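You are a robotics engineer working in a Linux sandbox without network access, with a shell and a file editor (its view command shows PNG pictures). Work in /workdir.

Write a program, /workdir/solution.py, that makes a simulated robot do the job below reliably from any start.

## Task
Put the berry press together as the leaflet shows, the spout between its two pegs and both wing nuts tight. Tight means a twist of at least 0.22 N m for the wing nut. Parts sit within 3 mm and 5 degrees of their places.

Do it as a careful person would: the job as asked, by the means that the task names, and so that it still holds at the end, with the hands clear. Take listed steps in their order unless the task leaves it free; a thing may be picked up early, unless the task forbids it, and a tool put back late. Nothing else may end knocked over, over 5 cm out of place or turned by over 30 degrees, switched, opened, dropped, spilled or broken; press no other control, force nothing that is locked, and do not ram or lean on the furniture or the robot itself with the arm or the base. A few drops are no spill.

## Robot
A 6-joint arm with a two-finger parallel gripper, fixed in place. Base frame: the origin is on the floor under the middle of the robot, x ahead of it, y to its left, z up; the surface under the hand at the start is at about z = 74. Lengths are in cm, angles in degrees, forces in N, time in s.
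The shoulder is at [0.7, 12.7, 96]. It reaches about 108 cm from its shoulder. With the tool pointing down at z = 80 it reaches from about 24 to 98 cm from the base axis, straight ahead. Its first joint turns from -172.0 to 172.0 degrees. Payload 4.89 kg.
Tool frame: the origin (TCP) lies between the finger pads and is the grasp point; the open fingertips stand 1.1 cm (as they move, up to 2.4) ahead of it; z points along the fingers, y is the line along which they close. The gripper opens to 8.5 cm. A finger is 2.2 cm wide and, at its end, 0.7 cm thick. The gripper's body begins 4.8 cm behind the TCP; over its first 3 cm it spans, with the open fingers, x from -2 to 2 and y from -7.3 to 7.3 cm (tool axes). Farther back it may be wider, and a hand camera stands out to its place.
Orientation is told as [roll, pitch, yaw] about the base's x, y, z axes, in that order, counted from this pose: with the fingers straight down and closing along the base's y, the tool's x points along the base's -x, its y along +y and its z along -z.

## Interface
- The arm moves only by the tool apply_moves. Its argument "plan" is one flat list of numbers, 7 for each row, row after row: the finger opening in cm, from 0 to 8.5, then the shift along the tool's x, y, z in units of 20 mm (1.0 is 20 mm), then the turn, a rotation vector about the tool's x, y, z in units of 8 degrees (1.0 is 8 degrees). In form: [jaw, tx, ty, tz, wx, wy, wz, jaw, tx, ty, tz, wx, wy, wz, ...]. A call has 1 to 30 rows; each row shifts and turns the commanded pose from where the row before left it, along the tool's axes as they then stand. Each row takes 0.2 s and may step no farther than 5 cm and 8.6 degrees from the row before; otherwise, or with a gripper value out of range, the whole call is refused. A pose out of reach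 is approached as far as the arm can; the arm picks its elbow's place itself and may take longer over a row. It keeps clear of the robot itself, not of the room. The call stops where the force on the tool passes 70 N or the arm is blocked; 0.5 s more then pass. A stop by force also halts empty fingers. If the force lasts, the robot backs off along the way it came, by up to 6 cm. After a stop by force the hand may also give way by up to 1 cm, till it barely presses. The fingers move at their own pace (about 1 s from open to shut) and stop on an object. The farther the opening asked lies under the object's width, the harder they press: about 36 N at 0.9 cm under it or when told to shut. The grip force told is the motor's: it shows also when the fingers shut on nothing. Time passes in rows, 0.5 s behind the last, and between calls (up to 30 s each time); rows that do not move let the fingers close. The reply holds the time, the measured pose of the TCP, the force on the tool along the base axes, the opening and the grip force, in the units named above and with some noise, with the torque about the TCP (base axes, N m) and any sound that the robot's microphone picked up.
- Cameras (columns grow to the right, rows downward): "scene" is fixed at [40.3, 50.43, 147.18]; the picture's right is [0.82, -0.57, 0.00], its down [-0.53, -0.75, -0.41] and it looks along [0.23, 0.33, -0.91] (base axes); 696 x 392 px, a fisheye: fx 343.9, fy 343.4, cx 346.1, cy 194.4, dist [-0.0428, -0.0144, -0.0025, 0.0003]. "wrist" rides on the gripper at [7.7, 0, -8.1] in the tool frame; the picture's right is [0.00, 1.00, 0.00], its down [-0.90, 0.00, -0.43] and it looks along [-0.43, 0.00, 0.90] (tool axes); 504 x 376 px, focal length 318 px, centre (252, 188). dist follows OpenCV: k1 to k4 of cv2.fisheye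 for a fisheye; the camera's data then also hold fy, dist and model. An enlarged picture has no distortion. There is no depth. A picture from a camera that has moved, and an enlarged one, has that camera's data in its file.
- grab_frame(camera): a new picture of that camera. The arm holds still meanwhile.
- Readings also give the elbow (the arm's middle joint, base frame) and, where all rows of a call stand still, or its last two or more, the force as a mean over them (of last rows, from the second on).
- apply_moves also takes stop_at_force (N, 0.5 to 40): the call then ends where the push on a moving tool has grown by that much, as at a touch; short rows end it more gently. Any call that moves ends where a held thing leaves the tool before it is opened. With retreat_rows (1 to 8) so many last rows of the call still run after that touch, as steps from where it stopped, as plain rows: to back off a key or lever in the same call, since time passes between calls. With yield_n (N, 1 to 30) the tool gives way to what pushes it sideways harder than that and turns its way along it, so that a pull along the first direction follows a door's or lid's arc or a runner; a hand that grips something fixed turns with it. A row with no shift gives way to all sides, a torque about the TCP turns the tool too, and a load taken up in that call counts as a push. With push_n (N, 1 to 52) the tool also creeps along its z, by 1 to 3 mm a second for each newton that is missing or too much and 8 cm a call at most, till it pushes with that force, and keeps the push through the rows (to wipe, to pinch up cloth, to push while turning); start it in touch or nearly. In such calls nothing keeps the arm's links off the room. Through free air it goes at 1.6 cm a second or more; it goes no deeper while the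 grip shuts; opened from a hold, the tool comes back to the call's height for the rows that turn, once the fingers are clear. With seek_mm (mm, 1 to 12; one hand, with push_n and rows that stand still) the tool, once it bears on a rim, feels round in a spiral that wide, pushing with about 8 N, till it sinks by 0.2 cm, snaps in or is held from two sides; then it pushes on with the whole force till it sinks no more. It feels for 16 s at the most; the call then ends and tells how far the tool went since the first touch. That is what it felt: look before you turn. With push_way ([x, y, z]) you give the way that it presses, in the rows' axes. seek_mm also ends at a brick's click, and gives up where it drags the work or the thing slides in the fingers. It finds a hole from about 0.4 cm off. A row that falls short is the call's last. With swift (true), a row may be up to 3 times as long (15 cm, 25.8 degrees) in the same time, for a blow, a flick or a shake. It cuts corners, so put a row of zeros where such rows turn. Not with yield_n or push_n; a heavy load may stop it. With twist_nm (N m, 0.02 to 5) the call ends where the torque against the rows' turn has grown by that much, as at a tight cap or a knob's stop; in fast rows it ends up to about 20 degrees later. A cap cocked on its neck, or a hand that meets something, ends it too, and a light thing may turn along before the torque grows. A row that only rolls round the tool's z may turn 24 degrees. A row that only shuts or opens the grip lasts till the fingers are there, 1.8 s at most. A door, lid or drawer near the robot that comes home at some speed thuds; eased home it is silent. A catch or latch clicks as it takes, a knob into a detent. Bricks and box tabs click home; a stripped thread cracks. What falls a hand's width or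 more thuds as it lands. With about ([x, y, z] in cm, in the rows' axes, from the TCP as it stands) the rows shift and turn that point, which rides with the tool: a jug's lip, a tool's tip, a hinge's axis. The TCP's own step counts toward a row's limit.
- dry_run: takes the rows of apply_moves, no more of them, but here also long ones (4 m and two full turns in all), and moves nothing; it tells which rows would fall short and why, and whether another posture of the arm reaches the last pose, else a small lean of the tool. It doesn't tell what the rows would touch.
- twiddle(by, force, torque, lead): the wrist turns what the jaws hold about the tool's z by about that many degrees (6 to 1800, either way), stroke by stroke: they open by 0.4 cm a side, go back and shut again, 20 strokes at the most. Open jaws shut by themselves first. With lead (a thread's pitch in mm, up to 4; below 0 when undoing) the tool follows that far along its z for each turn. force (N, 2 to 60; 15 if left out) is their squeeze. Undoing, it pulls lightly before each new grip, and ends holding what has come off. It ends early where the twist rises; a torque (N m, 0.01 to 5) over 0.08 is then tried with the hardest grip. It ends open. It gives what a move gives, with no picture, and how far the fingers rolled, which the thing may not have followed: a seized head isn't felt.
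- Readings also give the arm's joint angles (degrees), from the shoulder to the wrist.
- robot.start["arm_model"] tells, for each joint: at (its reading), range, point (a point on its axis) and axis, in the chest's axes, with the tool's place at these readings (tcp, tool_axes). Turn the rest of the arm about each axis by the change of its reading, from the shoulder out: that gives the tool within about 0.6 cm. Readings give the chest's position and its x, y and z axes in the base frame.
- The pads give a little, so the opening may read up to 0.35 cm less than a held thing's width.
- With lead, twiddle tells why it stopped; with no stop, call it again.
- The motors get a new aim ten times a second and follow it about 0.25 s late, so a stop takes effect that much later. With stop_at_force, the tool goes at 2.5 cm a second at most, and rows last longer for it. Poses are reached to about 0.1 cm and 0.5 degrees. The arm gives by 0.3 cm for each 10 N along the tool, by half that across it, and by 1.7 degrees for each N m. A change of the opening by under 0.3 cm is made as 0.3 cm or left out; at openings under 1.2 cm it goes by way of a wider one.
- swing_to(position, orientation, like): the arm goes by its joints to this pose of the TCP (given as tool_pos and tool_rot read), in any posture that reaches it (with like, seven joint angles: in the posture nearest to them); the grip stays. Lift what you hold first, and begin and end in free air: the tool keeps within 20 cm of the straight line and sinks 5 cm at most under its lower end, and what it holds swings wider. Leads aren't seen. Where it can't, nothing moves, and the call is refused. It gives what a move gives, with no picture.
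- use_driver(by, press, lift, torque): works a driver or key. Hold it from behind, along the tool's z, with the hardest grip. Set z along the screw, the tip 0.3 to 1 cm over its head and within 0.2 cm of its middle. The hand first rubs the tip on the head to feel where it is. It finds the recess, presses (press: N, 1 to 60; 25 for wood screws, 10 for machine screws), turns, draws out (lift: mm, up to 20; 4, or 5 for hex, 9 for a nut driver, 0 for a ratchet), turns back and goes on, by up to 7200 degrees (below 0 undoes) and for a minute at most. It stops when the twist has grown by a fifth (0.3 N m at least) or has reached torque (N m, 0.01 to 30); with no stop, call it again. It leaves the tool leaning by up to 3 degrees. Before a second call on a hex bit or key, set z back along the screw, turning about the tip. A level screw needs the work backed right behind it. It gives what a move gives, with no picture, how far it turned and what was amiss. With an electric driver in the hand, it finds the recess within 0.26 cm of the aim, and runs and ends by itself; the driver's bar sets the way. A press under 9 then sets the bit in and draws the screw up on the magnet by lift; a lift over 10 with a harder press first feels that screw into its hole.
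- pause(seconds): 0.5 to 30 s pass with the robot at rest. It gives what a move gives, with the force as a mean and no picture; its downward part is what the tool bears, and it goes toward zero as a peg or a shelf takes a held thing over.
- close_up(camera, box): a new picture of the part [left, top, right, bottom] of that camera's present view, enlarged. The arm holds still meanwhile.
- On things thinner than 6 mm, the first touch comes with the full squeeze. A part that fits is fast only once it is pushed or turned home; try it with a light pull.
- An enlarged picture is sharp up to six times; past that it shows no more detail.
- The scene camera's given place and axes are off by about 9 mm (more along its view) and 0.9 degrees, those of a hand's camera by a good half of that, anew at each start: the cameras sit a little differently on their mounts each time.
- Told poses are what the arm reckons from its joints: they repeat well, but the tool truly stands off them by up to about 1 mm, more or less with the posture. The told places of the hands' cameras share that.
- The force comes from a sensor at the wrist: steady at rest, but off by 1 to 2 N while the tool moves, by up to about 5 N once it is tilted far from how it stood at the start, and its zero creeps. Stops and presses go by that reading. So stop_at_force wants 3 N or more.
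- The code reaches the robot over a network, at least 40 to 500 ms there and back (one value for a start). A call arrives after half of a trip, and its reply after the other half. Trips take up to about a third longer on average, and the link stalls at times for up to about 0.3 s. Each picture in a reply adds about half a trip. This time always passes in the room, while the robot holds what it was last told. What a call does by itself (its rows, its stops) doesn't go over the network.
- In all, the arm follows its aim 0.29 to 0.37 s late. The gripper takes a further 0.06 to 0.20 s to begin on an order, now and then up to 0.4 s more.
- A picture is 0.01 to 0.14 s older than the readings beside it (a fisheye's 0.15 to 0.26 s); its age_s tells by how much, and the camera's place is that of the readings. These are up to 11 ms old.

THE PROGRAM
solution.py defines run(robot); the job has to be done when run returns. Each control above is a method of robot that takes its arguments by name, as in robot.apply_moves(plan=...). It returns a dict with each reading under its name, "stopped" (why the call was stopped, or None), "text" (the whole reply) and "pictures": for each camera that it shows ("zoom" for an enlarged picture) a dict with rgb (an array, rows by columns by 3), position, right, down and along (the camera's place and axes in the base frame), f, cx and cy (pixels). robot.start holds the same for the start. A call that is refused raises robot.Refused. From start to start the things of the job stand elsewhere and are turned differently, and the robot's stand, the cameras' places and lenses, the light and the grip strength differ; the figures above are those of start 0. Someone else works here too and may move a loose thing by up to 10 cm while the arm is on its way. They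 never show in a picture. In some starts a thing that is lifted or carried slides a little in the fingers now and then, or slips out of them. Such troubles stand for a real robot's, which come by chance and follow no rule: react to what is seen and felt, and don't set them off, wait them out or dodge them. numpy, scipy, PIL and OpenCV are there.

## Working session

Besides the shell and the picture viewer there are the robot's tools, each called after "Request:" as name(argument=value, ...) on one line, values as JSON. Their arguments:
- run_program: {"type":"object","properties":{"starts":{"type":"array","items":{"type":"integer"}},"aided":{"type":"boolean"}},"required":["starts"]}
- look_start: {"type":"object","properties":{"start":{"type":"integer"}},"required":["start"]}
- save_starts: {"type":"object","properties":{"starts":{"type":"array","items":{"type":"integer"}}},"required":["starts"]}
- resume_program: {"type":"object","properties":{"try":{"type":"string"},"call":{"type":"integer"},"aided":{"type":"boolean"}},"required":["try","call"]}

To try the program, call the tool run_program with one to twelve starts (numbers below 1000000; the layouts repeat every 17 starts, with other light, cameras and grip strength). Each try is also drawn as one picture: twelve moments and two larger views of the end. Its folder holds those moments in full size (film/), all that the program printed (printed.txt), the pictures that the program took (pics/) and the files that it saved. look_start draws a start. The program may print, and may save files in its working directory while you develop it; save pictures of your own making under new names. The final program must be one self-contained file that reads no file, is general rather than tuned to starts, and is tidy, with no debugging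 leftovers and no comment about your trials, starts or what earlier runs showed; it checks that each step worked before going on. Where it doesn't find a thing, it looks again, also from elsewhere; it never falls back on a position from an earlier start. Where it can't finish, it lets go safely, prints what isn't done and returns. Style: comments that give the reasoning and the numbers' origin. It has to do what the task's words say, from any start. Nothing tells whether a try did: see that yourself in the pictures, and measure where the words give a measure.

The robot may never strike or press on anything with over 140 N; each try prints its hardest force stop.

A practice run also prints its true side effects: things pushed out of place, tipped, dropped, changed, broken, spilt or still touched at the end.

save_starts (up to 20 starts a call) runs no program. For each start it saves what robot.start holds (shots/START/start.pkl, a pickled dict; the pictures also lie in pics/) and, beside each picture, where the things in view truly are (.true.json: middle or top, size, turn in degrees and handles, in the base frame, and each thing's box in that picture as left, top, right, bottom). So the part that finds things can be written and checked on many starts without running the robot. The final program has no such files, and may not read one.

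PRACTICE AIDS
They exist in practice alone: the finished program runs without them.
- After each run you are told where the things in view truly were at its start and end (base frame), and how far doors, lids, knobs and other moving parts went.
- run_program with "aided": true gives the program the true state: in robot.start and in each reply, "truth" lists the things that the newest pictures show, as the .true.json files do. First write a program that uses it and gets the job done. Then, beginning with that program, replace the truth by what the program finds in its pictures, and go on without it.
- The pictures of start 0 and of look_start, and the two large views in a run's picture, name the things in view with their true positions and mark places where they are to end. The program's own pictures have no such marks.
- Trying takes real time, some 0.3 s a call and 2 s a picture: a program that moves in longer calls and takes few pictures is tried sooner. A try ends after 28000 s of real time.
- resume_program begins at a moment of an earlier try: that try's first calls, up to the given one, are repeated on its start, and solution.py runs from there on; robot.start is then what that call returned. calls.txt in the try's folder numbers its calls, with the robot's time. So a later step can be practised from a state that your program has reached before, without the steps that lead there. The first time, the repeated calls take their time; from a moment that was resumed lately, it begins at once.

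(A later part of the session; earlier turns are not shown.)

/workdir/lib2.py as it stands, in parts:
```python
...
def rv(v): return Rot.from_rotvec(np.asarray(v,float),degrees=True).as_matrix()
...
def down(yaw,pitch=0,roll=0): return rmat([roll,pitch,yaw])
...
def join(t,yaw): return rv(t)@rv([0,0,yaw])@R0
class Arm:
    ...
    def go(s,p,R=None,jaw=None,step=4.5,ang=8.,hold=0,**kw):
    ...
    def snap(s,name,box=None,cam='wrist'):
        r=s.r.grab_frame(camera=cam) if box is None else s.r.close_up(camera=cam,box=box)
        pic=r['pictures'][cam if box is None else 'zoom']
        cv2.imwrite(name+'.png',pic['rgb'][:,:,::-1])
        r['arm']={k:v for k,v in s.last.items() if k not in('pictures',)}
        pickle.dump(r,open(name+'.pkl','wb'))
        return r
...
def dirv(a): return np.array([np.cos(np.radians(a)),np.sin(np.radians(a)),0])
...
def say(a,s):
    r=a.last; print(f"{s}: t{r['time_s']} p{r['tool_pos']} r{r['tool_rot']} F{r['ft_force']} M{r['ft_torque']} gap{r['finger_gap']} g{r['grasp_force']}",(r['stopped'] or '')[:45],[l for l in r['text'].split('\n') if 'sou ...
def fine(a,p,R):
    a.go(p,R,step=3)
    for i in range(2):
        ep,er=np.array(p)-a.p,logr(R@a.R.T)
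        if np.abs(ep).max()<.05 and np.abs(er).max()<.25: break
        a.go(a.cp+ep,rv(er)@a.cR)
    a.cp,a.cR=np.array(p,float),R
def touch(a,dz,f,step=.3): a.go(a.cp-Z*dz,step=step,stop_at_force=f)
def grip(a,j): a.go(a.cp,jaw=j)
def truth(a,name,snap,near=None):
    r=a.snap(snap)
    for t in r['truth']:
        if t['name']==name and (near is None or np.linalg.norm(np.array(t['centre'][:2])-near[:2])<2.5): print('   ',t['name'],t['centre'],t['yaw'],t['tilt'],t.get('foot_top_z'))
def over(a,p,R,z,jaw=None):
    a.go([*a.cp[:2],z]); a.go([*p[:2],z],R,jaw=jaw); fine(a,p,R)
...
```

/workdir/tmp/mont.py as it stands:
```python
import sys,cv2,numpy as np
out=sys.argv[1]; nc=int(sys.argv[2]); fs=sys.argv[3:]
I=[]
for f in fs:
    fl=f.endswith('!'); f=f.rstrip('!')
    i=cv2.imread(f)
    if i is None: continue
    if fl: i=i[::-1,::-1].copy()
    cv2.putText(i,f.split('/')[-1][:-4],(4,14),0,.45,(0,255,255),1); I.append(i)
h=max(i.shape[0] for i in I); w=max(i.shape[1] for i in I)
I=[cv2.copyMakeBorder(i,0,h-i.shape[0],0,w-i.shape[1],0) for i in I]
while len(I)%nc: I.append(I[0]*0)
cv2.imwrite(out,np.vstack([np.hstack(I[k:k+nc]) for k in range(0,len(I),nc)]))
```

Request:
run_program(starts=[0], aided=true)

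```text
start 0: the program ran to its end; ended at 323 s after 177 calls; force stops 0; side effects: none; picture: runs/008_start0/film.png
truly, at the start (base frame, cm): juice pan middle [73.4, 20.1, 75.4], turned -43.0 degrees; press stave middle [22.8, 50.7, 80.3], turned 36.0 degrees; press stave middle [25.8, 46.7, 80.3], turned 36.0 degrees; press stave middle [28.8, 42.7, 80.3], turned 36.0 degrees; press stave middle [31.8, 38.6, 80.3], turned 36.0 degrees; press stave middle [28.3, 54.7, 80.3], turned 36.0 degrees; press stave middle [31.3, 50.7, 80.3], turned 36.0 degrees; press stave middle [34.2, 46.7, 80.3], turned 36.0 degrees; press stave middle [37.2, 42.7, 80.3], turned 36.0 degrees; basket hoop middle [52.4, 67.5, 75.1], turned -126.0 degrees; press ram middle [42.1, 84.0, 80.0], turned 45.0 degrees; press beam middle [92.5, 17.3, 75.1], turned 43.0 degrees; wing nut middle [64.5, -2.7, 75.2], turned 135.0 degrees; wing nut middle [90.7, 5.1, 75.2], turned 18.0 degrees; berry press base middle [58.7, 39.6, 84.8], turned -45.0 degrees; stave holder middle [30.0, 46.7, 75.4], turned -54.0 degrees
truly, at the end (base frame, cm): juice pan middle [57.4, 38.3, 78.0], turned -45.0 degrees; press stave middle [54.7, 35.5, 82.5], turned -45.0 degrees; press stave middle [58.6, 34.2, 82.5], turned 0.0 degrees; press stave middle [64.1, 39.6, 82.5], turned -90.0 degrees; press stave middle [54.7, 43.7, 82.5], turned -135.0 degrees; press stave middle [53.0, 39.6, 82.5], turned 90.0 degrees; press stave middle [58.7, 45.3, 82.5], turned 180.0 degrees; press stave middle [62.8, 43.6, 82.5], turned -45.0 degrees; press stave middle [62.4, 35.8, 82.5], turned 45.0 degrees; basket hoop middle [58.2, 40.2, 87.2], turned -135.0 degrees; press ram middle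 [42.1, 84.0, 80.0], turned 45.0 degrees; press beam middle [92.5, 17.3, 75.1], turned 43.0 degrees; wing nut middle [90.7, 5.1, 75.2], turned 18.0 degrees; berry press base middle [58.7, 39.6, 84.8], turned -45.0 degrees; stave holder middle [30.0, 46.7, 75.4], turned -54.0 degrees; leaflet middle [84.8, 52.8, 87.3], turned -40.0 degrees
5.86] r[0.1, 0.1, 36.1] F[0.2, 0.4, 0.0] M[-0.05, 0.04, 0.04] gap0.99 g35.9  
down: t130.7 p[62.76, 43.66, 88.08] r[0.1, 0.0, -45.1] F[-0.5, 0.3, 1.0] M[0.15, 0.05, 0.04] gap0.99 g35.6 stopped in row 14: the force on the tool chan 
    press stave [62.8, 43.6, 82.5] -45.0 0 [77.0, 88.0]
stave: t146.8 p[28.75, 42.63, 85.78] r[-0.2, 0.0, 36.6] F[0.2, -0.2, 0.0] M[0.01, 0.02, 0.02] gap0.99 g35.6  
down: t160.8 p[64.43, 39.63, 87.98] r[0.0, 0.0, -89.7] F[-0.2, -0.1, 0.8] M[0.04, -0.01, 0.03] gap0.99 g35.7 stopped in row 14: the force on the tool chan 
    press stave [64.4, 39.6, 82.5] -90.0 0 [77.0, 88.0]
stave: t179.2 p[31.27, 50.72, 85.79] r[-0.1, 0.0, 36.8] F[-0.6, -0.2, 0.2] M[0.02, -0.08, 0.04] gap0.99 g35.3  
down: t196.0 p[58.71, 45.31, 87.98] r[0.1, 0.1, 179.9] F[0.1, -0.1, 0.6] M[0.03, -0.01, 0.02] gap0.99 g35.6 stopped in row 14: the force on the tool chan 
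    press stave [58.7, 45.3, 82.5] 180.0 0 [77.0, 88.0]
stave: t214.9 p[25.79, 46.76, 85.76] r[0.1, -0.2, 36.7] F[0.0, 0.0, 0.3] M[-0.04, 0.0, 0.01] gap0.99 g35.3  
down: t228.6 p[58.72, 33.91, 87.99] r[0.0, 0.0, -0.1] F[-0.3, -0.1, 0.3] M[0.02, -0.11, 0.02] gap0.99 g35.4 stopped in row 14: the force on the tool chan 
    press stave [58.7, 33.9, 82.5] 0.0 0 [77.0, 88.0]
stave: t243.8 p[28.26, 54.76, 85.75] r[-0.2, 0.0, 36.6] F[-0.3, -0.2, 0.4] M[0.02, -0.04, 0.02] gap0.99 g35.8  
down: t256.0 p[53.04, 39.6, 87.96] r[0.2, 0.0, 90.0] F[0.1, 0.0, 0.9] M[-0.01, -0.03, 0.03] gap0.99 g36.1 stopped in row 14: the force on the tool chan 
    press stave [53.0, 39.6, 82.5] 90.0 0 [77.0, 88.0]
stave: t271.8 p[22.84, 50.7, 85.78] r[-0.1, -0.1, 36.3] F[-0.2, -0.2, 0.0] M[0.04, -0.02, 0.01] gap0.99 g35.9  
down: t287.1 p[54.71, 35.56, 87.98] r[0.0, 0.1, -44.6] F[0.2, -0.6, 1.1] M[0.07, -0.04, 0.01] gap0.99 g36.0 stopped in row 14: the force on the tool chan 
    press stave [54.7, 35.5, 82.5] -45.0 0 [77.0, 88.0]
hoop: t304.3 p[49.15, 62.66, 77.98] r[0.0, -0.4, -35.6] F[1.1, -3.0, 10.3] M[0.13, 0.11, 0.0] gap1.27 g35.7  
lift: t306.4 p[49.01, 62.68, 80.34] r[0.1, -0.3, -35.6] F[-0.1, -0.2, -2.2] M[-0.05, 0.02, 0.0] gap1.27 g35.7  
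    basket hoop [52.4, 67.6, 77.5] -126.0 0 [76.4, 78.7]
    basket hoop [58.7, 39.7, 89.7] -135.0 0 [88.5, 90.9]
down: t317.5 p[54.5, 35.41, 91.53] r[0.2, -0.3, -45.0] F[0.0, -0.1, -1.9] M[-0.01, 0.01, 0.03] gap1.27 g35.5 stopped in row 6: the force on the tool chang 
    basket hoop [58.7, 39.7, 88.8] -135.0 1 [87.6, 90.1]
    basket hoop [58.2, 40.2, 87.2] -135.0 0 [86.0, 88.3]
```

```bash
cd /workdir/runs/008_start0; cut -c1-170 printed.txt | head -20; tail -12 calls.txt; python3 ../../tmp/mont.py ../../tmp/m1.png 3 p3.png p4.png s0c.png s7c.png h1.png h3.png
```

```text
above pan: t10.3 p[69.67, 16.03, 80.01] r[0.4, -0.1, -42.8] F[0.2, -0.1, -0.1] M[0.01, 0.03, 0.02] gap2.56 g0.0  
down: t13.1 p[69.65, 16.04, 78.0] r[0.4, 0.0, -42.8] F[0.1, 0.0, 1.8] M[-0.04, -0.02, 0.01] gap2.56 g0.0 stopped in row 9: the force on the tool chang 
grip: t16.2 p[69.66, 16.06, 78.1] r[0.3, 0.4, -42.8] F[0.7, 0.6, 0.3] M[-0.14, 0.08, -0.03] gap2.04 g35.9  
lift: t18.9 p[69.69, 16.05, 81.05] r[0.3, 0.1, -42.7] F[0.6, 0.0, -4.9] M[-0.25, 0.3, 0.01] gap2.04 g35.7  
    juice pan [73.4, 20.0, 78.3] -43.0 0 [76.9, 79.8]
lift: t23.2 p[69.75, 16.07, 102.0] r[0.3, 0.1, -42.7] F[0.5, -0.1, -4.9] M[-0.21, 0.27, -0.01] gap2.04 g36.2  
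    juice pan [73.5, 20.0, 99.3] -43.0 0 [97.8, 100.7]
above base: t30.5 p[53.62, 34.47, 83.58] r[0.0, -0.1, -44.9] F[0.0, -0.4, -4.5] M[-0.19, 0.2, 0.02] gap2.04 g35.4  
    juice pan [57.5, 38.3, 80.8] -45.0 1 [79.2, 82.4]
down: t34.3 p[53.57, 34.5, 80.7] r[0.4, 0.1, -45.2] F[0.1, 0.2, -2.5] M[-0.21, 0.2, 0.02] gap2.04 g35.6 stopped in row 13: the force on the tool chan 
    juice pan [57.4, 38.3, 78.0] -45.0 0 [76.6, 79.4]
open: t36.1 p[53.58, 34.51, 80.72] r[-0.1, 0.0, -45.2] F[0.1, -0.5, 0.2] M[0.07, 0.02, 0.02] gap2.39 g0.0  
    juice pan [57.4, 38.3, 78.0] -45.0 0 [76.6, 79.4]
stave: t51.7 p[37.26, 42.76, 85.85] r[0.1, -0.2, -53.6] F[-0.5, -0.4, 2.6] M[0.03, -0.03, 0.02] gap3.79 g35.1  
down: t63.4 p[62.75, 35.58, 88.54] r[0.1, 0.0, -45.1] F[0.2, -0.1, 1.3] M[0.13, 0.06, 0.05] gap3.79 g35.6 stopped in row 13: the force on the tool chan 
    press stave [62.8, 35.5, 82.5] 45.0 0 [77.0, 88.0]
stave: t79.4 p[31.82, 38.67, 85.83] r[0.0, -0.4, -53.6] F[0.3, -0.2, -0.1] M[0.03, 0.05, 0.02] gap3.79 g35.0  
down: t97.4 p[54.71, 43.68, 88.02] r[0.1, -0.3, 134.9] F[0.2, 0.2, 0.7] M[-0.01, 0.02, 0.03] gap3.79 g35.0 stopped in row 14: the force on the tool chan 
    press stave [54.7, 43.7, 82.5] -135.0 0 [77.0, 88.0]
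stave: t115.3 p[34.23, 46.65, 85.86] r[0.1, 0.1, 36.1] F[0.2, 0.4, 0.0] M[-0.05, 0.04, 0.04] gap0.99 g35.9  
166 308.8 s apply_moves
167 311.1 s apply_moves
168 312.9 s apply_moves
169 314.0 s apply_moves
170 315.2 s apply_moves
171 315.4 s grab_frame
172 317.5 s apply_moves
173 317.8 s grab_frame
174 319.5 s apply_moves
175 321.2 s apply_moves
176 322.6 s apply_moves
177 322.9 s grab_frame
```

View /workdir/tmp/m1.png

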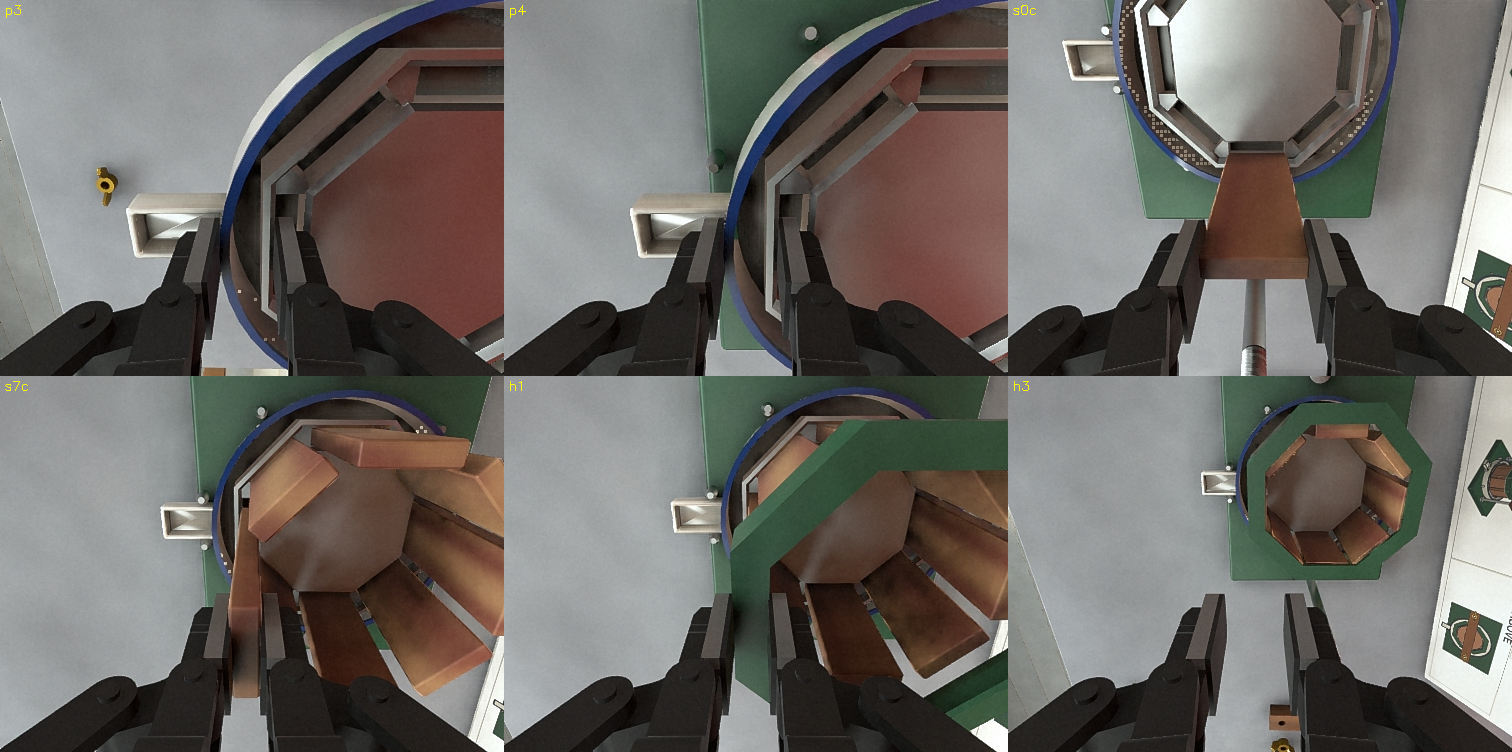

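```bash
cd /workdir
sed -n 152,160p runs/008_start0/calls.txt
cat lib2.py > solution.py; cat >> solution.py <<'E'
def run(robot):
    a=Arm(robot)
    H=np.array([52.485,67.548,0]);Hw=-125.52
    over(a,H+dirv(Hw)*6+Z*80,down(Hw+90),108,2.6); fine(a,H+dirv(Hw)*6+Z*(76.3+2.43-.75),a.cR); grip(a,0); say(a,'hoop')
    a.go(a.cp+Z*3,step=1,hold=3); say(a,'lift'); truth(a,'basket hoop','h0')
    over(a,B+dirv(Bw-90)*6+Z*93,down(Bw),102); truth(a,'basket hoop','h1')
    touch(a,4,5); say(a,'down'); truth(a,'basket hoop','h2')
    grip(a,1.9); truth(a,'basket hoop','h2b'); a.go(a.cp+Z*4,step=1); a.go([*a.cp[:2],104]); truth(a,'basket hoop','h3')
    M=np.array([42.16,83.98,0])
    over(a,M+Z*89,down(45),102,5.5); touch(a,3.3,6); grip(a,0); say(a,'ram')
    a.go(a.cp+Z*3,step=1,hold=3); say(a,'lift'); truth(a,'press ram','r0')
    over(a,B+Z*101.5,down(Bw+90),110); truth(a,'press ram','r1')
    touch(a,13,6,.5); say(a,'down'); grip(a,4.5); a.go(a.cp+Z*14); truth(a,'press ram','r2')
    E=np.array([92.538,17.272,0]);Ew=42.78
    over(a,E-dirv(Ew)*4+Z*80,down(Ew),102,5.5); fine(a,E-dirv(Ew)*4+Z*76.7,a.cR); grip(a,0); say(a,'beam')
    a.go(a.cp+Z*3,step=1,hold=3); say(a,'lift'); truth(a,'press beam','b0')
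    over(a,B-dirv(Bw)*4+Z*99,down(Bw),102); truth(a,'press beam','b1')
    touch(a,6,6); say(a,'down'); truth(a,'press beam','b2'); grip(a,5); a.go(a.cp+Z*12); truth(a,'press beam','b3')
    N=np.array([64.498,-2.736,0]);Nw=-45
    over(a,N+Z*80,down(Nw),106,3.6); fine(a,N+Z*76.6,a.cR); grip(a,0); say(a,'nut')
    a.go(a.cp+Z*3,step=1,hold=3); say(a,'lift'); truth(a,'wing nut','n0',a.cp)
    over(a,B+dirv(Bw)*10.4+Z*99,down(Bw+180),104); truth(a,'wing nut','n1',a.cp)
    touch(a,3,4,.15); say(a,'down'); truth(a,'wing nut','n2',a.cp)
E
```

```text
152 283.2 s grab_frame
153 287.1 s apply_moves
154 288.5 s apply_moves
155 290.2 s apply_moves
156 290.4 s grab_frame
157 292.4 s apply_moves
158 294.7 s apply_moves
159 297.7 s apply_moves
160 298.9 s apply_moves
```

Request:
resume_program(try="008_start0", call=156, aided=true)

```text
start 0: the program ran to its end; ended at 418 s after 76 calls; force stops 0; side effects: bp nut0 is still touched; picture: runs/009_start0/film.png
truly, at the start (base frame, cm): juice pan middle [73.4, 20.1, 75.4], turned -43.0 degrees; press stave middle [22.8, 50.7, 80.3], turned 36.0 degrees; press stave middle [25.8, 46.7, 80.3], turned 36.0 degrees; press stave middle [28.8, 42.7, 80.3], turned 36.0 degrees; press stave middle [31.8, 38.6, 80.3], turned 36.0 degrees; press stave middle [28.3, 54.7, 80.3], turned 36.0 degrees; press stave middle [31.3, 50.7, 80.3], turned 36.0 degrees; press stave middle [34.2, 46.7, 80.3], turned 36.0 degrees; press stave middle [37.2, 42.7, 80.3], turned 36.0 degrees; basket hoop middle [52.4, 67.5, 75.1], turned -126.0 degrees; press ram middle [42.1, 84.0, 80.0], turned 45.0 degrees; press beam middle [92.5, 17.3, 75.1], turned 43.0 degrees; wing nut middle [64.5, -2.7, 75.2], turned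 135.0 degrees; wing nut middle [90.7, 5.1, 75.2], turned 18.0 degrees; berry press base middle [58.7, 39.6, 84.8], turned -45.0 degrees; stave holder middle [30.0, 46.7, 75.4], turned -54.0 degrees
truly, at the end (base frame, cm): juice pan middle [57.4, 38.3, 78.0], turned -45.0 degrees; press stave middle [54.7, 35.5, 82.5], turned -45.0 degrees; press stave middle [58.7, 34.1, 82.5], turned 0.0 degrees; press stave middle [64.1, 39.5, 82.5], turned -90.0 degrees; press stave middle [54.7, 43.7, 82.5], turned -135.0 degrees; press stave middle [52.8, 39.6, 82.5], turned 90.0 degrees; press stave middle [58.7, 45.3, 82.5], turned 180.0 degrees; press stave middle [62.8, 43.6, 82.5], turned -45.0 degrees; press stave middle [62.5, 35.7, 82.5], turned 45.0 degrees; basket hoop middle [58.1, 40.0, 87.2], turned -135.0 degrees; press ram middle [58.6, 39.3, 84.8], turned 64.0 degrees; press beam middle [92.4, 17.6, 75.1], turned 40.0 degrees; wing nut middle [66.0, 32.2, 95.1], turned -45.0 degrees; berry press base middle [58.7, 39.6, 84.8], turned -45.0 degrees; leaflet middle [84.8, 52.8, 87.3], turned -40.0 degrees; stave holder middle [30.0, 46.7, 75.4], turned -54.0 degrees
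force on the tool chang 
    basket hoop [58.6, 39.7, 88.8] -135.0 1 [87.5, 90.1]
    basket hoop [58.1, 40.1, 87.2] -135.0 0 [86.0, 88.3]
    basket hoop [58.1, 40.1, 87.2] -135.0 0 [86.0, 88.3]
out of reach, approached as far as the arm can: row 11 (row 11: joint 3 at its end (1 is at the shoulder); short by 1.5 cm and 3.0 degrees)
out of reach, approached as far as the arm can: row 5 (row 5: joint 3 at its end (1 is at the shoulder); short by 1.9 cm and 1.0 degrees)
out of reach, approached as far as the arm can: row 1 (row 1: joint 3 at its end (1 is at the shoulder); short by 1.0 cm and 1.0 degrees)
out of reach, approached as far as the arm can: row 1 (row 1: joint 3 at its end (1 is at the shoulder); short by 0.7 cm and 1.0 degrees)
ram: t337.3 p[42.11, 83.46, 86.22] r[0.2, -0.4, 44.4] F[0.1, 0.2, 0.2] M[-0.11, -0.14, 0.03] gap3.21 g35.9  
lift: t339.4 p[42.11, 83.48, 89.18] r[0.2, -0.4, 44.4] F[0.0, -0.4, -2.2] M[0.04, -0.01, -0.01] gap3.21 g35.8  
    press ram [42.3, 83.8, 83.0] 45.0 0 [77.0, 89.0]
out of reach, approached as far as the arm can: row 1 (row 1: joint 3 at its end (1 is at the shoulder); short by 2.2 cm and 0.0 degrees)
    press ram [59.1, 40.1, 95.3] 45.0 4 [88.9, 101.6]
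down: t350.5 p[58.68, 39.65, 100.52] r[-0.2, -0.3, 44.9] F[-0.4, -0.3, 0.7] M[0.0, -0.1, 0.02] gap3.21 g35.6 stopped in row 4: the force on the tool chang 
    press ram [58.6, 39.3, 84.8] 64.0 0 [78.8, 90.8]
beam: t366.0 p[89.61, 14.6, 76.7] r[0.1, -0.1, 42.6] F[0.1, -0.4, -0.1] M[0.05, -0.01, 0.04] gap3.6 g35.0  
lift: t368.1 p[89.55, 14.58, 79.63] r[0.0, 0.0, 42.6] F[0.0, -0.3, -3.0] M[0.0, 0.03, 0.0] gap3.6 g34.6  
    press beam [92.5, 17.3, 78.0] 43.0 0 [76.9, 79.2]
    press beam [92.4, 17.6, 75.1] 40.0 0 [74.0, 76.2]
down: t382.9 p[55.83, 42.42, 93.01] r[0.0, 0.0, -45.0] F[0.2, -0.4, 0.3] M[0.06, 0.03, 0.03] gap0.0 g25.9  
    press beam [92.4, 17.6, 75.1] 40.0 0 [74.0, 76.2]
    press beam [92.4, 17.6, 75.1] 40.0 0 [74.0, 76.2]
nut: t399.9 p[64.47, -2.72, 76.63] r[0.0, 0.0, -45.0] F[-0.1, -0.2, 0.6] M[0.03, -0.01, 0.01] gap2.16 g35.8  
lift: t402.0 p[64.47, -2.72, 79.64] r[0.0, 0.0, -45.0] F[0.1, -0.6, -1.2] M[0.07, 0.01, 0.0] gap2.16 g35.4  
    wing nut [64.4, -2.7, 78.2] 135.0 0 [77.0, 79.4]
    wing nut [66.1, 32.3, 97.6] -45.0 0 [96.3, 98.8]
down: t417.6 p[66.06, 32.25, 96.54] r[-0.1, 0.1, 135.4] F[-0.2, -0.1, -0.3] M[-0.02, -0.01, 0.02] gap2.16 g35.8 stopped in row 19: the force on the tool chan 
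    wing nut [66.0, 32.2, 95.1] -45.0 0 [93.9, 96.3]
```

```bash
cd /workdir/runs/009_start0; cut -c1-170 printed.txt | head -8; grep -n -B1 -A1 'left the' printed.txt; sed -n 46,60p calls.txt; python3 ../../tmp/mont.py ../../tmp/m1.png 3 h2.png h2b.png r1.png b0.png n1.png n2.png
```

```text
hoop: t302.9 p[48.97, 62.69, 77.96] r[-0.4, 0.0, -35.6] F[-0.2, -0.4, 1.3] M[-0.13, 0.09, -0.01] gap1.27 g35.4  
lift: t305.1 p[48.97, 62.7, 80.97] r[-0.5, 0.0, -35.6] F[-0.2, 0.0, -1.9] M[-0.09, 0.01, 0.0] gap1.27 g36.2  
    basket hoop [52.5, 67.5, 78.1] -126.0 0 [77.0, 79.3]
    basket hoop [58.7, 39.5, 90.2] -135.0 0 [89.0, 91.4]
down: t316.7 p[54.37, 35.39, 91.51] r[0.3, 0.0, -44.8] F[0.3, 0.1, -2.1] M[0.07, 0.15, 0.07] gap1.27 g35.7 stopped in row 8: the force on the tool chang 
    basket hoop [58.6, 39.7, 88.8] -135.0 1 [87.5, 90.1]
    basket hoop [58.1, 40.1, 87.2] -135.0 0 [86.0, 88.3]
    basket hoop [58.1, 40.1, 87.2] -135.0 0 [86.0, 88.3]
46 79.4 s apply_moves
47 81.0 s apply_moves
48 82.9 s apply_moves
49 88.7 s apply_moves
50 90.9 s apply_moves
51 92.1 s apply_moves
52 93.3 s apply_moves
53 93.5 s grab_frame
54 97.4 s apply_moves
55 99.0 s apply_moves
56 100.8 s apply_moves
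57 101.0 s grab_frame
58 103.0 s apply_moves
59 106.5 s apply_moves
60 108.9 s apply_moves
```

View /workdir/tmp/m1.png

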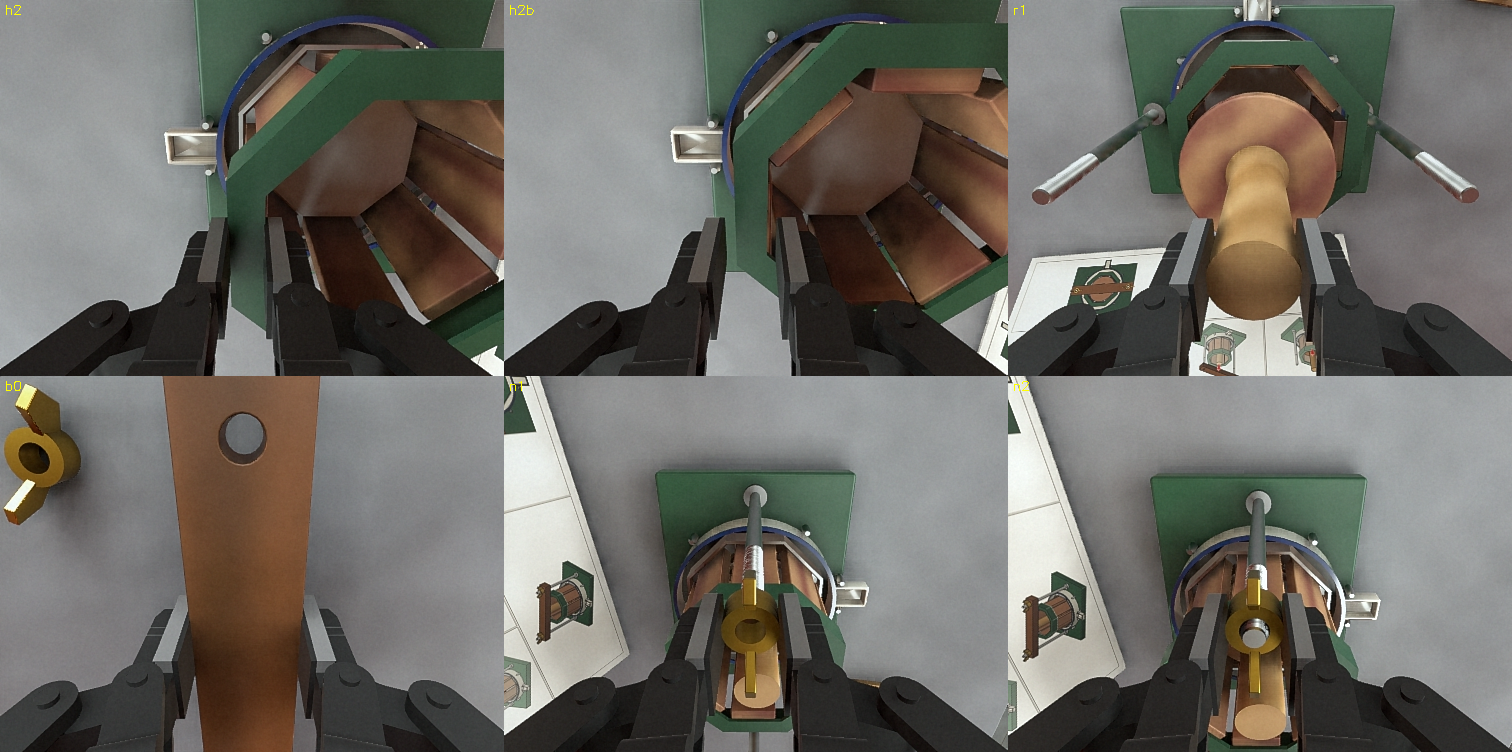

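```bash
cd /workdir
cat lib2.py > solution.py; cat >> solution.py <<'E'
def run(robot):
    a=Arm(robot)
    H=np.array([52.485,67.548,0]);Hw=-125.52
    over(a,H+dirv(Hw)*13+Z*79,down(Hw+90),108,2.6)
    for j in (2.6,1.2,5,8.5):
        a.go(a.cp,jaw=j); fine(a,H+dirv(Hw)*13+Z*78,a.cR); touch(a,4,4,.2); say(a,f'table {j}')
        a.go([*a.cp[:2],79])
    a.go(H+dirv(Hw)*6+Z*80,jaw=2.6); fine(a,H+dirv(Hw)*6+Z*79,a.cR)
    touch(a,3,4,.2); say(a,'hoop'); a.snap('h0'); print(a.last['text'])
    a.snap('h0s',[280,170,410,300],'scene')
    fine(a,H+dirv(Hw)*6+Z*77.6,a.cR); grip(a,0); say(a,'grip')
    a.go(a.cp+Z*3,step=1,hold=3); say(a,'lift'); truth(a,'basket hoop','h1')
    over(a,B+dirv(Bw-90)*6+Z*93,down(Bw),102); truth(a,'basket hoop','h2')
    for i in range(12):
        a.go([*a.cp[:2],92-i*.2],hold=2); say(a,'step')
        if a.last['ft_force'][2]>14: break
    r=a.snap('h3')
    for t in r['truth']:
        if 'stave' in t['name'] or 'hoop' in t['name']: print(t['name'],t['centre'],t['tilt'])
E
```

```text
(no output)
```

Request:
resume_program(try="008_start0", call=156, aided=true)

```text
start 0: the program ran to its end; ended at 371 s after 52 calls; force stops 0; side effects: bp stave0 is still touched; bp hoop is still touched; picture: runs/010_start0/film.png
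truly, at the start (base frame, cm): juice pan middle [73.4, 20.1, 75.4], turned -43.0 degrees; press stave middle [22.8, 50.7, 80.3], turned 36.0 degrees; press stave middle [25.8, 46.7, 80.3], turned 36.0 degrees; press stave middle [28.8, 42.7, 80.3], turned 36.0 degrees; press stave middle [31.8, 38.6, 80.3], turned 36.0 degrees; press stave middle [28.3, 54.7, 80.3], turned 36.0 degrees; press stave middle [31.3, 50.7, 80.3], turned 36.0 degrees; press stave middle [34.2, 46.7, 80.3], turned 36.0 degrees; press stave middle [37.2, 42.7, 80.3], turned 36.0 degrees; basket hoop middle [52.4, 67.5, 75.1], turned -126.0 degrees; press ram middle [42.1, 84.0, 80.0], turned 45.0 degrees; press beam middle [92.5, 17.3, 75.1], turned 43.0 degrees; wing nut middle [64.5, -2.7, 75.2], turned 135.0 degrees; wing nut middle [90.7, 5.1, 75.2], turned 18.0 degrees; berry press base middle [58.7, 39.6, 84.8], turned -45.0 degrees; stave holder middle [30.0, 46.7, 75.4], turned -54.0 degrees
truly, at the end (base frame, cm): juice pan middle [57.4, 38.4, 78.0], turned -45.0 degrees; press stave middle [54.7, 35.6, 82.5], turned -45.0 degrees; press stave middle [58.7, 33.9, 82.5], turned 0.0 degrees; press stave middle [64.4, 39.6, 82.5], turned -90.0 degrees; press stave middle [54.7, 43.7, 82.5], turned -135.0 degrees; press stave middle [53.0, 39.6, 82.5], turned 90.0 degrees; press stave middle [58.8, 45.4, 82.5], turned -180.0 degrees; press stave middle [62.8, 43.7, 82.5], turned -45.0 degrees; press stave middle [62.8, 35.6, 82.5], turned 45.0 degrees; basket hoop middle [58.7, 39.7, 87.7], turned -135.0 degrees; press ram middle [42.1, 84.0, 80.0], turned 45.0 degrees; press beam middle [92.5, 17.3, 75.1], turned 43.0 degrees; wing nut middle [64.5, -2.7, 75.2], turned 135.0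 degrees; wing nut middle [90.7, 5.1, 75.2], turned 18.0 degrees; berry press base middle [58.7, 39.6, 84.8], turned -45.0 degrees; stave holder middle [30.0, 46.7, 75.4], turned -54.0 degrees
les: [45.5, 49.3, 0.0, 74.2, 124.8, 90.2, 81.1]
elbow: [28.13, 23.4, 123.69]
joints allow a turn about the tool's z of: [90.0, -250.0]
the forearm leant on something, up to 76 N
chest position: [-0.02, -0.0, 96.02]
chest axes: [[1.0, 0.0, 0.0002], [0.0, 1.0, 0.0002], [-0.0002, -0.0002, 1.0]]
hardest press of base, trunk or arm so far: 76 N
stops so far: 1
stopped in row 14: the arm was blocked (forearm on something outside); the commanded pose is now the measured one
grip: t341.1 p[49.25, 62.76, 78.25] r[1.6, -0.8, -35.8] F[-0.7, -1.5, 3.2] M[0.05, 0.04, -0.02] gap1.27 g35.3  
lift: t343.3 p[49.22, 62.77, 81.14] r[1.5, -0.7, -35.8] F[0.2, -0.6, -2.2] M[-0.01, 0.08, 0.01] gap1.27 g35.7  
    basket hoop [52.6, 67.8, 78.0] -126.0 0 [76.9, 79.2]
    basket hoop [58.6, 39.8, 89.8] -135.0 2 [88.3, 91.2]
step: t353.9 p[54.54, 35.38, 92.08] r[0.3, 0.1, -44.9] F[-0.4, -0.9, 0.5] M[0.01, -0.07, -0.02] gap1.27 g35.3  
step: t355.5 p[54.52, 35.31, 91.96] r[0.4, 0.0, -45.0] F[-0.5, -2.1, 2.9] M[-0.01, -0.15, -0.08] gap1.27 g35.9  
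step: t357.0 p[54.54, 35.28, 91.79] r[0.4, -0.2, -45.1] F[-0.4, -3.5, 3.2] M[-0.02, -0.13, -0.13] gap1.27 g35.5  
step: t358.6 p[54.5, 35.36, 91.64] r[0.3, -0.4, -45.0] F[-1.4, -1.7, 4.5] M[-0.15, -0.18, -0.06] gap1.27 g35.9  
step: t360.1 p[54.45, 35.29, 91.41] r[0.3, -0.1, -45.0] F[-2.8, -3.9, 5.2] M[0.02, 0.0, -0.04] gap1.27 g36.2  
step: t361.7 p[54.41, 35.27, 91.38] r[0.2, -0.1, -45.0] F[-5.1, -5.8, 8.2] M[-0.05, 0.03, -0.07] gap1.27 g35.9  
step: t363.2 p[54.48, 35.38, 91.05] r[0.2, -0.3, -45.0] F[-1.7, -1.6, 4.2] M[-0.17, -0.09, -0.07] gap1.27 g35.6  
step: t364.8 p[54.41, 35.39, 90.97] r[0.3, -0.3, -45.0] F[-3.4, -1.8, 7.4] M[-0.14, -0.13, -0.06] gap1.27 g35.4  
step: t366.4 p[54.49, 35.25, 90.68] r[0.5, 0.0, -45.0] F[-1.3, -4.6, 5.1] M[0.11, -0.08, -0.05] gap1.32 g35.8  
step: t367.9 p[54.47, 35.26, 90.51] r[0.4, -0.2, -45.2] F[-1.7, -5.7, 5.4] M[-0.03, -0.14, -0.13] gap1.32 g35.7  
step: t369.5 p[54.49, 35.27, 90.38] r[0.3, -0.3, -45.1] F[-3.2, -2.7, 7.1] M[-0.14, -0.19, -0.12] gap1.32 g35.3  
step: t371.0 p[54.57, 35.27, 90.34] r[0.3, -0.1, -45.1] F[-2.7, -5.2, 11.0] M[-0.01, -0.04, -0.07] gap1.32 g36.2  
press stave [54.7, 35.6, 82.5] 0
press stave [58.7, 33.9, 82.5] 0
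press stave [64.4, 39.6, 82.5] 0
press stave [54.7, 43.7, 82.5] 0
press stave [53.0, 39.6, 82.5] 0
press stave [58.8, 45.4, 82.5] 0
press stave [62.8, 43.7, 82.5] 0
press stave [62.8, 35.6, 82.5] 0
basket hoop [58.7, 39.7, 87.7] 4
stave holder [30.0, 46.7, 75.4] 0
```

```bash
cd /workdir; cut -c1-190 runs/010_start0/printed.txt
```

```text
table 2.6: t302.6 p[44.97, 57.01, 76.4] r[0.0, -0.1, -35.6] F[0.0, -0.4, 0.8] M[0.05, -0.01, 0.02] gap2.65 g0.1 stopped in row 10: the force on the tool chan 
table 1.2: t311.5 p[44.86, 57.01, 76.48] r[0.0, -0.1, -35.6] F[0.8, -0.7, 0.5] M[0.11, 0.12, 0.02] gap1.16 g0.0 stopped in row 10: the force on the tool chan 
table 5: t320.0 p[44.91, 56.96, 76.14] r[0.0, -0.1, -35.6] F[0.1, -0.1, 0.7] M[0.05, 0.0, 0.0] gap5.08 g0.1 stopped in row 12: the force on the tool chan 
table 8.5: t328.2 p[44.96, 57.0, 75.13] r[0.0, -0.1, -35.6] F[-0.5, -0.6, 0.6] M[0.09, -0.06, 0.02] gap8.53 g0.2 stopped in row 17: the force on the tool chan 
hoop: t335.3 p[49.39, 63.08, 78.15] r[1.3, -0.4, -35.7] F[0.1, -0.4, -0.5] M[0.03, -0.01, 0.01] gap2.65 g0.0 stopped in row 14: the arm was blocked (forea 
time_s: 335.3
tool_pos: [49.39, 63.08, 78.15]
tool_rot: [1.3, -0.4, -35.7]
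ft_force: [0.1, -0.4, -0.5]
ft_torque: [0.03, -0.01, 0.01]
finger_gap: 2.65
grasp_force: 0.0
joint angles: [45.5, 49.3, 0.0, 74.2, 124.8, 90.2, 81.1]
elbow: [28.13, 23.4, 123.69]
joints allow a turn about the tool's z of: [90.0, -250.0]
the forearm leant on something, up to 76 N
chest position: [-0.02, -0.0, 96.02]
chest axes: [[1.0, 0.0, 0.0002], [0.0, 1.0, 0.0002], [-0.0002, -0.0002, 1.0]]
hardest press of base, trunk or arm so far: 76 N
stops so far: 1
stopped in row 14: the arm was blocked (forearm on something outside); the commanded pose is now the measured one
grip: t341.1 p[49.25, 62.76, 78.25] r[1.6, -0.8, -35.8] F[-0.7, -1.5, 3.2] M[0.05, 0.04, -0.02] gap1.27 g35.3  
lift: t343.3 p[49.22, 62.77, 81.14] r[1.5, -0.7, -35.8] F[0.2, -0.6, -2.2] M[-0.01, 0.08, 0.01] gap1.27 g35.7  
    basket hoop [52.6, 67.8, 78.0] -126.0 0 [76.9, 79.2]
    basket hoop [58.6, 39.8, 89.8] -135.0 2 [88.3, 91.2]
step: t353.9 p[54.54, 35.38, 92.08] r[0.3, 0.1, -44.9] F[-0.4, -0.9, 0.5] M[0.01, -0.07, -0.02] gap1.27 g35.3  
step: t355.5 p[54.52, 35.31, 91.96] r[0.4, 0.0, -45.0] F[-0.5, -2.1, 2.9] M[-0.01, -0.15, -0.08] gap1.27 g35.9  
step: t357.0 p[54.54, 35.28, 91.79] r[0.4, -0.2, -45.1] F[-0.4, -3.5, 3.2] M[-0.02, -0.13, -0.13] gap1.27 g35.5  
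step: t358.6 p[54.5, 35.36, 91.64] r[0.3, -0.4, -45.0] F[-1.4, -1.7, 4.5] M[-0.15, -0.18, -0.06] gap1.27 g35.9  
step: t360.1 p[54.45, 35.29, 91.41] r[0.3, -0.1, -45.0] F[-2.8, -3.9, 5.2] M[0.02, 0.0, -0.04] gap1.27 g36.2  
step: t361.7 p[54.41, 35.27, 91.38] r[0.2, -0.1, -45.0] F[-5.1, -5.8, 8.2] M[-0.05, 0.03, -0.07] gap1.27 g35.9  
step: t363.2 p[54.48, 35.38, 91.05] r[0.2, -0.3, -45.0] F[-1.7, -1.6, 4.2] M[-0.17, -0.09, -0.07] gap1.27 g35.6  
step: t364.8 p[54.41, 35.39, 90.97] r[0.3, -0.3, -45.0] F[-3.4, -1.8, 7.4] M[-0.14, -0.13, -0.06] gap1.27 g35.4  
step: t366.4 p[54.49, 35.25, 90.68] r[0.5, 0.0, -45.0] F[-1.3, -4.6, 5.1] M[0.11, -0.08, -0.05] gap1.32 g35.8  
step: t367.9 p[54.47, 35.26, 90.51] r[0.4, -0.2, -45.2] F[-1.7, -5.7, 5.4] M[-0.03, -0.14, -0.13] gap1.32 g35.7  
step: t369.5 p[54.49, 35.27, 90.38] r[0.3, -0.3, -45.1] F[-3.2, -2.7, 7.1] M[-0.14, -0.19, -0.12] gap1.32 g35.3  
step: t371.0 p[54.57, 35.27, 90.34] r[0.3, -0.1, -45.1] F[-2.7, -5.2, 11.0] M[-0.01, -0.04, -0.07] gap1.32 g36.2  
press stave [54.7, 35.6, 82.5] 0
press stave [58.7, 33.9, 82.5] 0
press stave [64.4, 39.6, 82.5] 0
press stave [54.7, 43.7, 82.5] 0
press stave [53.0, 39.6, 82.5] 0
press stave [58.8, 45.4, 82.5] 0
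press stave [62.8, 43.7, 82.5] 0
press stave [62.8, 35.6, 82.5] 0
basket hoop [58.7, 39.7, 87.7] 4
stave holder [30.0, 46.7, 75.4] 0
```

```bash
cd /workdir
cat lib2.py > solution.py; cat >> solution.py <<'E'
def st(a,n):
    r=a.snap(n)
    o=[]
    for t in r['truth']:
        if 'stave'==t['name'][-5:] or 'hoop' in t['name'] or 'pan' in t['name']:
            d=rv([0,0,-Bw])@(np.array(t['centre'])-B); o.append(f"{t['name'][-5:]} k{np.degrees(np.arctan2(d[1],d[0])):.0f} r{np.hypot(*d[:2]):.2f} z{d[2]:.1f} t{t['tilt']}")
    print('   ','; '.join(o))
def run(robot):
    a=Arm(robot)
    over(a,B+dirv(Bw-90)*7.2+Z*89.7,down(Bw),96,0)
    for i in range(5):
        a.go(B+dirv(Bw-90)*(6.9-.2*i)+Z*89.7,hold=2); say(a,'push')
    st(a,'a0')
    a.go(B+dirv(Bw-90)*7.3+Z*89.7,hold=2); st(a,'a1')
    H=np.array([52.485,67.548,0]);Hw=-125.52
    k=-90
    over(a,H+dirv(Hw+k)*6+Z*80,down(Hw+k+90+180),104,2.6); fine(a,H+dirv(Hw+k)*6+Z*77.6,a.cR); grip(a,0); say(a,'hoop')
    a.go(a.cp+Z*3,step=1,hold=3); a.go([*a.cp[:2],104]); truth(a,'basket hoop','h0')
    R=rv(dirv(55+90)*-115)@down(55)
    a.go([62,66,114],R); say(a,'show'); a.snap('u0',None,'scene'); truth(a,'basket hoop','h0')
    a.snap('u1',[200,80,480,330],'scene')
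E
```

```text
(no output)
```

Request:
resume_program(try="008_start0", call=156, aided=true)

```text
start 0: the program ran to its end; ended at 333 s after 28 calls; force stops 0; side effects: bp hoop is still touched; picture: runs/011_start0/film.png
truly, at the start (base frame, cm): juice pan middle [73.4, 20.1, 75.4], turned -43.0 degrees; press stave middle [22.8, 50.7, 80.3], turned 36.0 degrees; press stave middle [25.8, 46.7, 80.3], turned 36.0 degrees; press stave middle [28.8, 42.7, 80.3], turned 36.0 degrees; press stave middle [31.8, 38.6, 80.3], turned 36.0 degrees; press stave middle [28.3, 54.7, 80.3], turned 36.0 degrees; press stave middle [31.3, 50.7, 80.3], turned 36.0 degrees; press stave middle [34.2, 46.7, 80.3], turned 36.0 degrees; press stave middle [37.2, 42.7, 80.3], turned 36.0 degrees; basket hoop middle [52.4, 67.5, 75.1], turned -126.0 degrees; press ram middle [42.1, 84.0, 80.0], turned 45.0 degrees; press beam middle [92.5, 17.3, 75.1], turned 43.0 degrees; wing nut middle [64.5, -2.7, 75.2], turned 135.0 degrees; wing nut middle [90.7, 5.1, 75.2], turned 18.0 degrees; berry press base middle [58.7, 39.6, 84.8], turned -45.0 degrees; stave holder middle [30.0, 46.7, 75.4], turned -54.0 degrees
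truly, at the end (base frame, cm): juice pan middle [57.5, 38.5, 78.0], turned -46.0 degrees; press stave middle [64.5, 39.6, 82.5], turned -90.0 degrees; press stave middle [54.8, 43.8, 82.5], turned -136.0 degrees; press stave middle [58.8, 45.4, 82.5], turned 179.0 degrees; press stave middle [62.9, 43.6, 82.5], turned -46.0 degrees; press stave middle [62.8, 35.6, 82.5], turned 44.0 degrees; basket hoop middle [64.9, 65.6, 113.1], turned 60.0 degrees; press ram middle [42.1, 84.0, 80.0], turned 45.0 degrees; press beam middle [92.5, 17.3, 75.1], turned 43.0 degrees; wing nut middle [64.5, -2.7, 75.2], turned 135.0 degrees; wing nut middle [90.7, 5.1, 75.2], turned 18.0 degrees; leaflet middle [84.8, 52.8, 87.3], turned -40.0 degrees
push: t299.9 p[53.88, 34.73, 89.8] r[0.0, -0.1, -45.0] F[-0.6, -0.6, 6.4] M[0.12, -0.06, 0.02] gap0.0 g26.0  
push: t301.5 p[54.01, 34.89, 89.82] r[0.0, -0.1, -45.1] F[-0.4, -0.3, 6.7] M[0.05, -0.07, -0.01] gap0.0 g26.2  
push: t303.0 p[54.14, 35.0, 89.81] r[0.0, -0.1, -45.1] F[-0.1, -0.7, 6.8] M[0.13, -0.03, 0.0] gap0.0 g26.3  
push: t304.6 p[54.3, 35.2, 89.82] r[0.0, -0.1, -45.1] F[-0.7, -1.4, 7.4] M[0.14, -0.12, -0.03] gap0.0 g26.0  
push: t306.2 p[54.42, 35.25, 89.81] r[0.0, -0.1, -45.0] F[-0.9, -1.8, 7.0] M[0.15, -0.08, -0.01] gap0.0 g26.1  
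    e pan k-90 r1.86 z78.0 t0; stave k-90 r5.25 z82.5 t6; stave k-45 r5.71 z82.5 t0; stave k45 r5.68 z82.5 t0; stave k179 r5.73 z82.5 t0; stave k-135 r5.72 z82.5 t0; stave k135 r5.69 z82.5 t0; stave k89 r5.71 z82.5 t0; stave k-0 r5.79 z82.5 t0;  hoop k148 r28.60 z75.1 t0
    e pan k-90 r1.86 z78.0 t0; stave k-90 r5.82 z82.5 t1; stave k-45 r5.71 z82.5 t0; stave k45 r5.68 z82.5 t0; stave k179 r5.73 z82.5 t0; stave k-135 r5.72 z82.5 t0; stave k135 r5.69 z82.5 t0; stave k89 r5.71 z82.5 t0; stave k-0 r5.79 z82.5 t0;  hoop k148 r28.60 z75.1 t0
hoop: t322.6 p[47.62, 71.01, 77.57] r[0.2, 0.2, 54.4] F[-0.3, -0.4, -0.2] M[0.1, -0.05, 0.01] gap1.27 g35.9  
    basket hoop [52.5, 67.5, 101.5] -126.0 0 [100.4, 102.7]
show: t331.9 p[58.69, 67.17, 113.01] r[176.6, -82.6, -122.0] F[0.6, 2.3, -4.5] M[0.47, -0.23, -0.13] gap1.27 g35.9 stopped in row 15: the arm was blocked (forea 
    basket hoop [64.9, 65.6, 113.1] 60.0 97 [106.3, 120.0]
```

```bash
cd /workdir; cut -c1-300 runs/011_start0/printed.txt; python3 - <<'E'
import cv2,numpy as np
a=cv2.imread('runs/011_start0/u1.png'); a=np.clip((a/255.)**.6*255,0,255).astype(np.uint8)
b=cv2.imread('runs/006_start0/hoop3z.png')[180:320,60:440]; b=cv2.resize(np.clip(b*1.8,0,255).astype(np.uint8),None,fx=2,fy=2,interpolation=cv2.INTER_CUBIC)
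b=cv2.copyMakeBorder(b,0,a.shape[0]-b.shape[0],0,0,0); cv2.imwrite('tmp/m1.png',np.hstack([a,b]))
E
```

```text
push: t299.9 p[53.88, 34.73, 89.8] r[0.0, -0.1, -45.0] F[-0.6, -0.6, 6.4] M[0.12, -0.06, 0.02] gap0.0 g26.0  
push: t301.5 p[54.01, 34.89, 89.82] r[0.0, -0.1, -45.1] F[-0.4, -0.3, 6.7] M[0.05, -0.07, -0.01] gap0.0 g26.2  
push: t303.0 p[54.14, 35.0, 89.81] r[0.0, -0.1, -45.1] F[-0.1, -0.7, 6.8] M[0.13, -0.03, 0.0] gap0.0 g26.3  
push: t304.6 p[54.3, 35.2, 89.82] r[0.0, -0.1, -45.1] F[-0.7, -1.4, 7.4] M[0.14, -0.12, -0.03] gap0.0 g26.0  
push: t306.2 p[54.42, 35.25, 89.81] r[0.0, -0.1, -45.0] F[-0.9, -1.8, 7.0] M[0.15, -0.08, -0.01] gap0.0 g26.1  
    e pan k-90 r1.86 z78.0 t0; stave k-90 r5.25 z82.5 t6; stave k-45 r5.71 z82.5 t0; stave k45 r5.68 z82.5 t0; stave k179 r5.73 z82.5 t0; stave k-135 r5.72 z82.5 t0; stave k135 r5.69 z82.5 t0; stave k89 r5.71 z82.5 t0; stave k-0 r5.79 z82.5 t0;  hoop k148 r28.60 z75.1 t0
    e pan k-90 r1.86 z78.0 t0; stave k-90 r5.82 z82.5 t1; stave k-45 r5.71 z82.5 t0; stave k45 r5.68 z82.5 t0; stave k179 r5.73 z82.5 t0; stave k-135 r5.72 z82.5 t0; stave k135 r5.69 z82.5 t0; stave k89 r5.71 z82.5 t0; stave k-0 r5.79 z82.5 t0;  hoop k148 r28.60 z75.1 t0
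hoop: t322.6 p[47.62, 71.01, 77.57] r[0.2, 0.2, 54.4] F[-0.3, -0.4, -0.2] M[0.1, -0.05, 0.01] gap1.27 g35.9  
    basket hoop [52.5, 67.5, 101.5] -126.0 0 [100.4, 102.7]
show: t331.9 p[58.69, 67.17, 113.01] r[176.6, -82.6, -122.0] F[0.6, 2.3, -4.5] M[0.47, -0.23, -0.13] gap1.27 g35.9 stopped in row 15: the arm was blocked (forea 
    basket hoop [64.9, 65.6, 113.1] 60.0 97 [106.3, 120.0]
```

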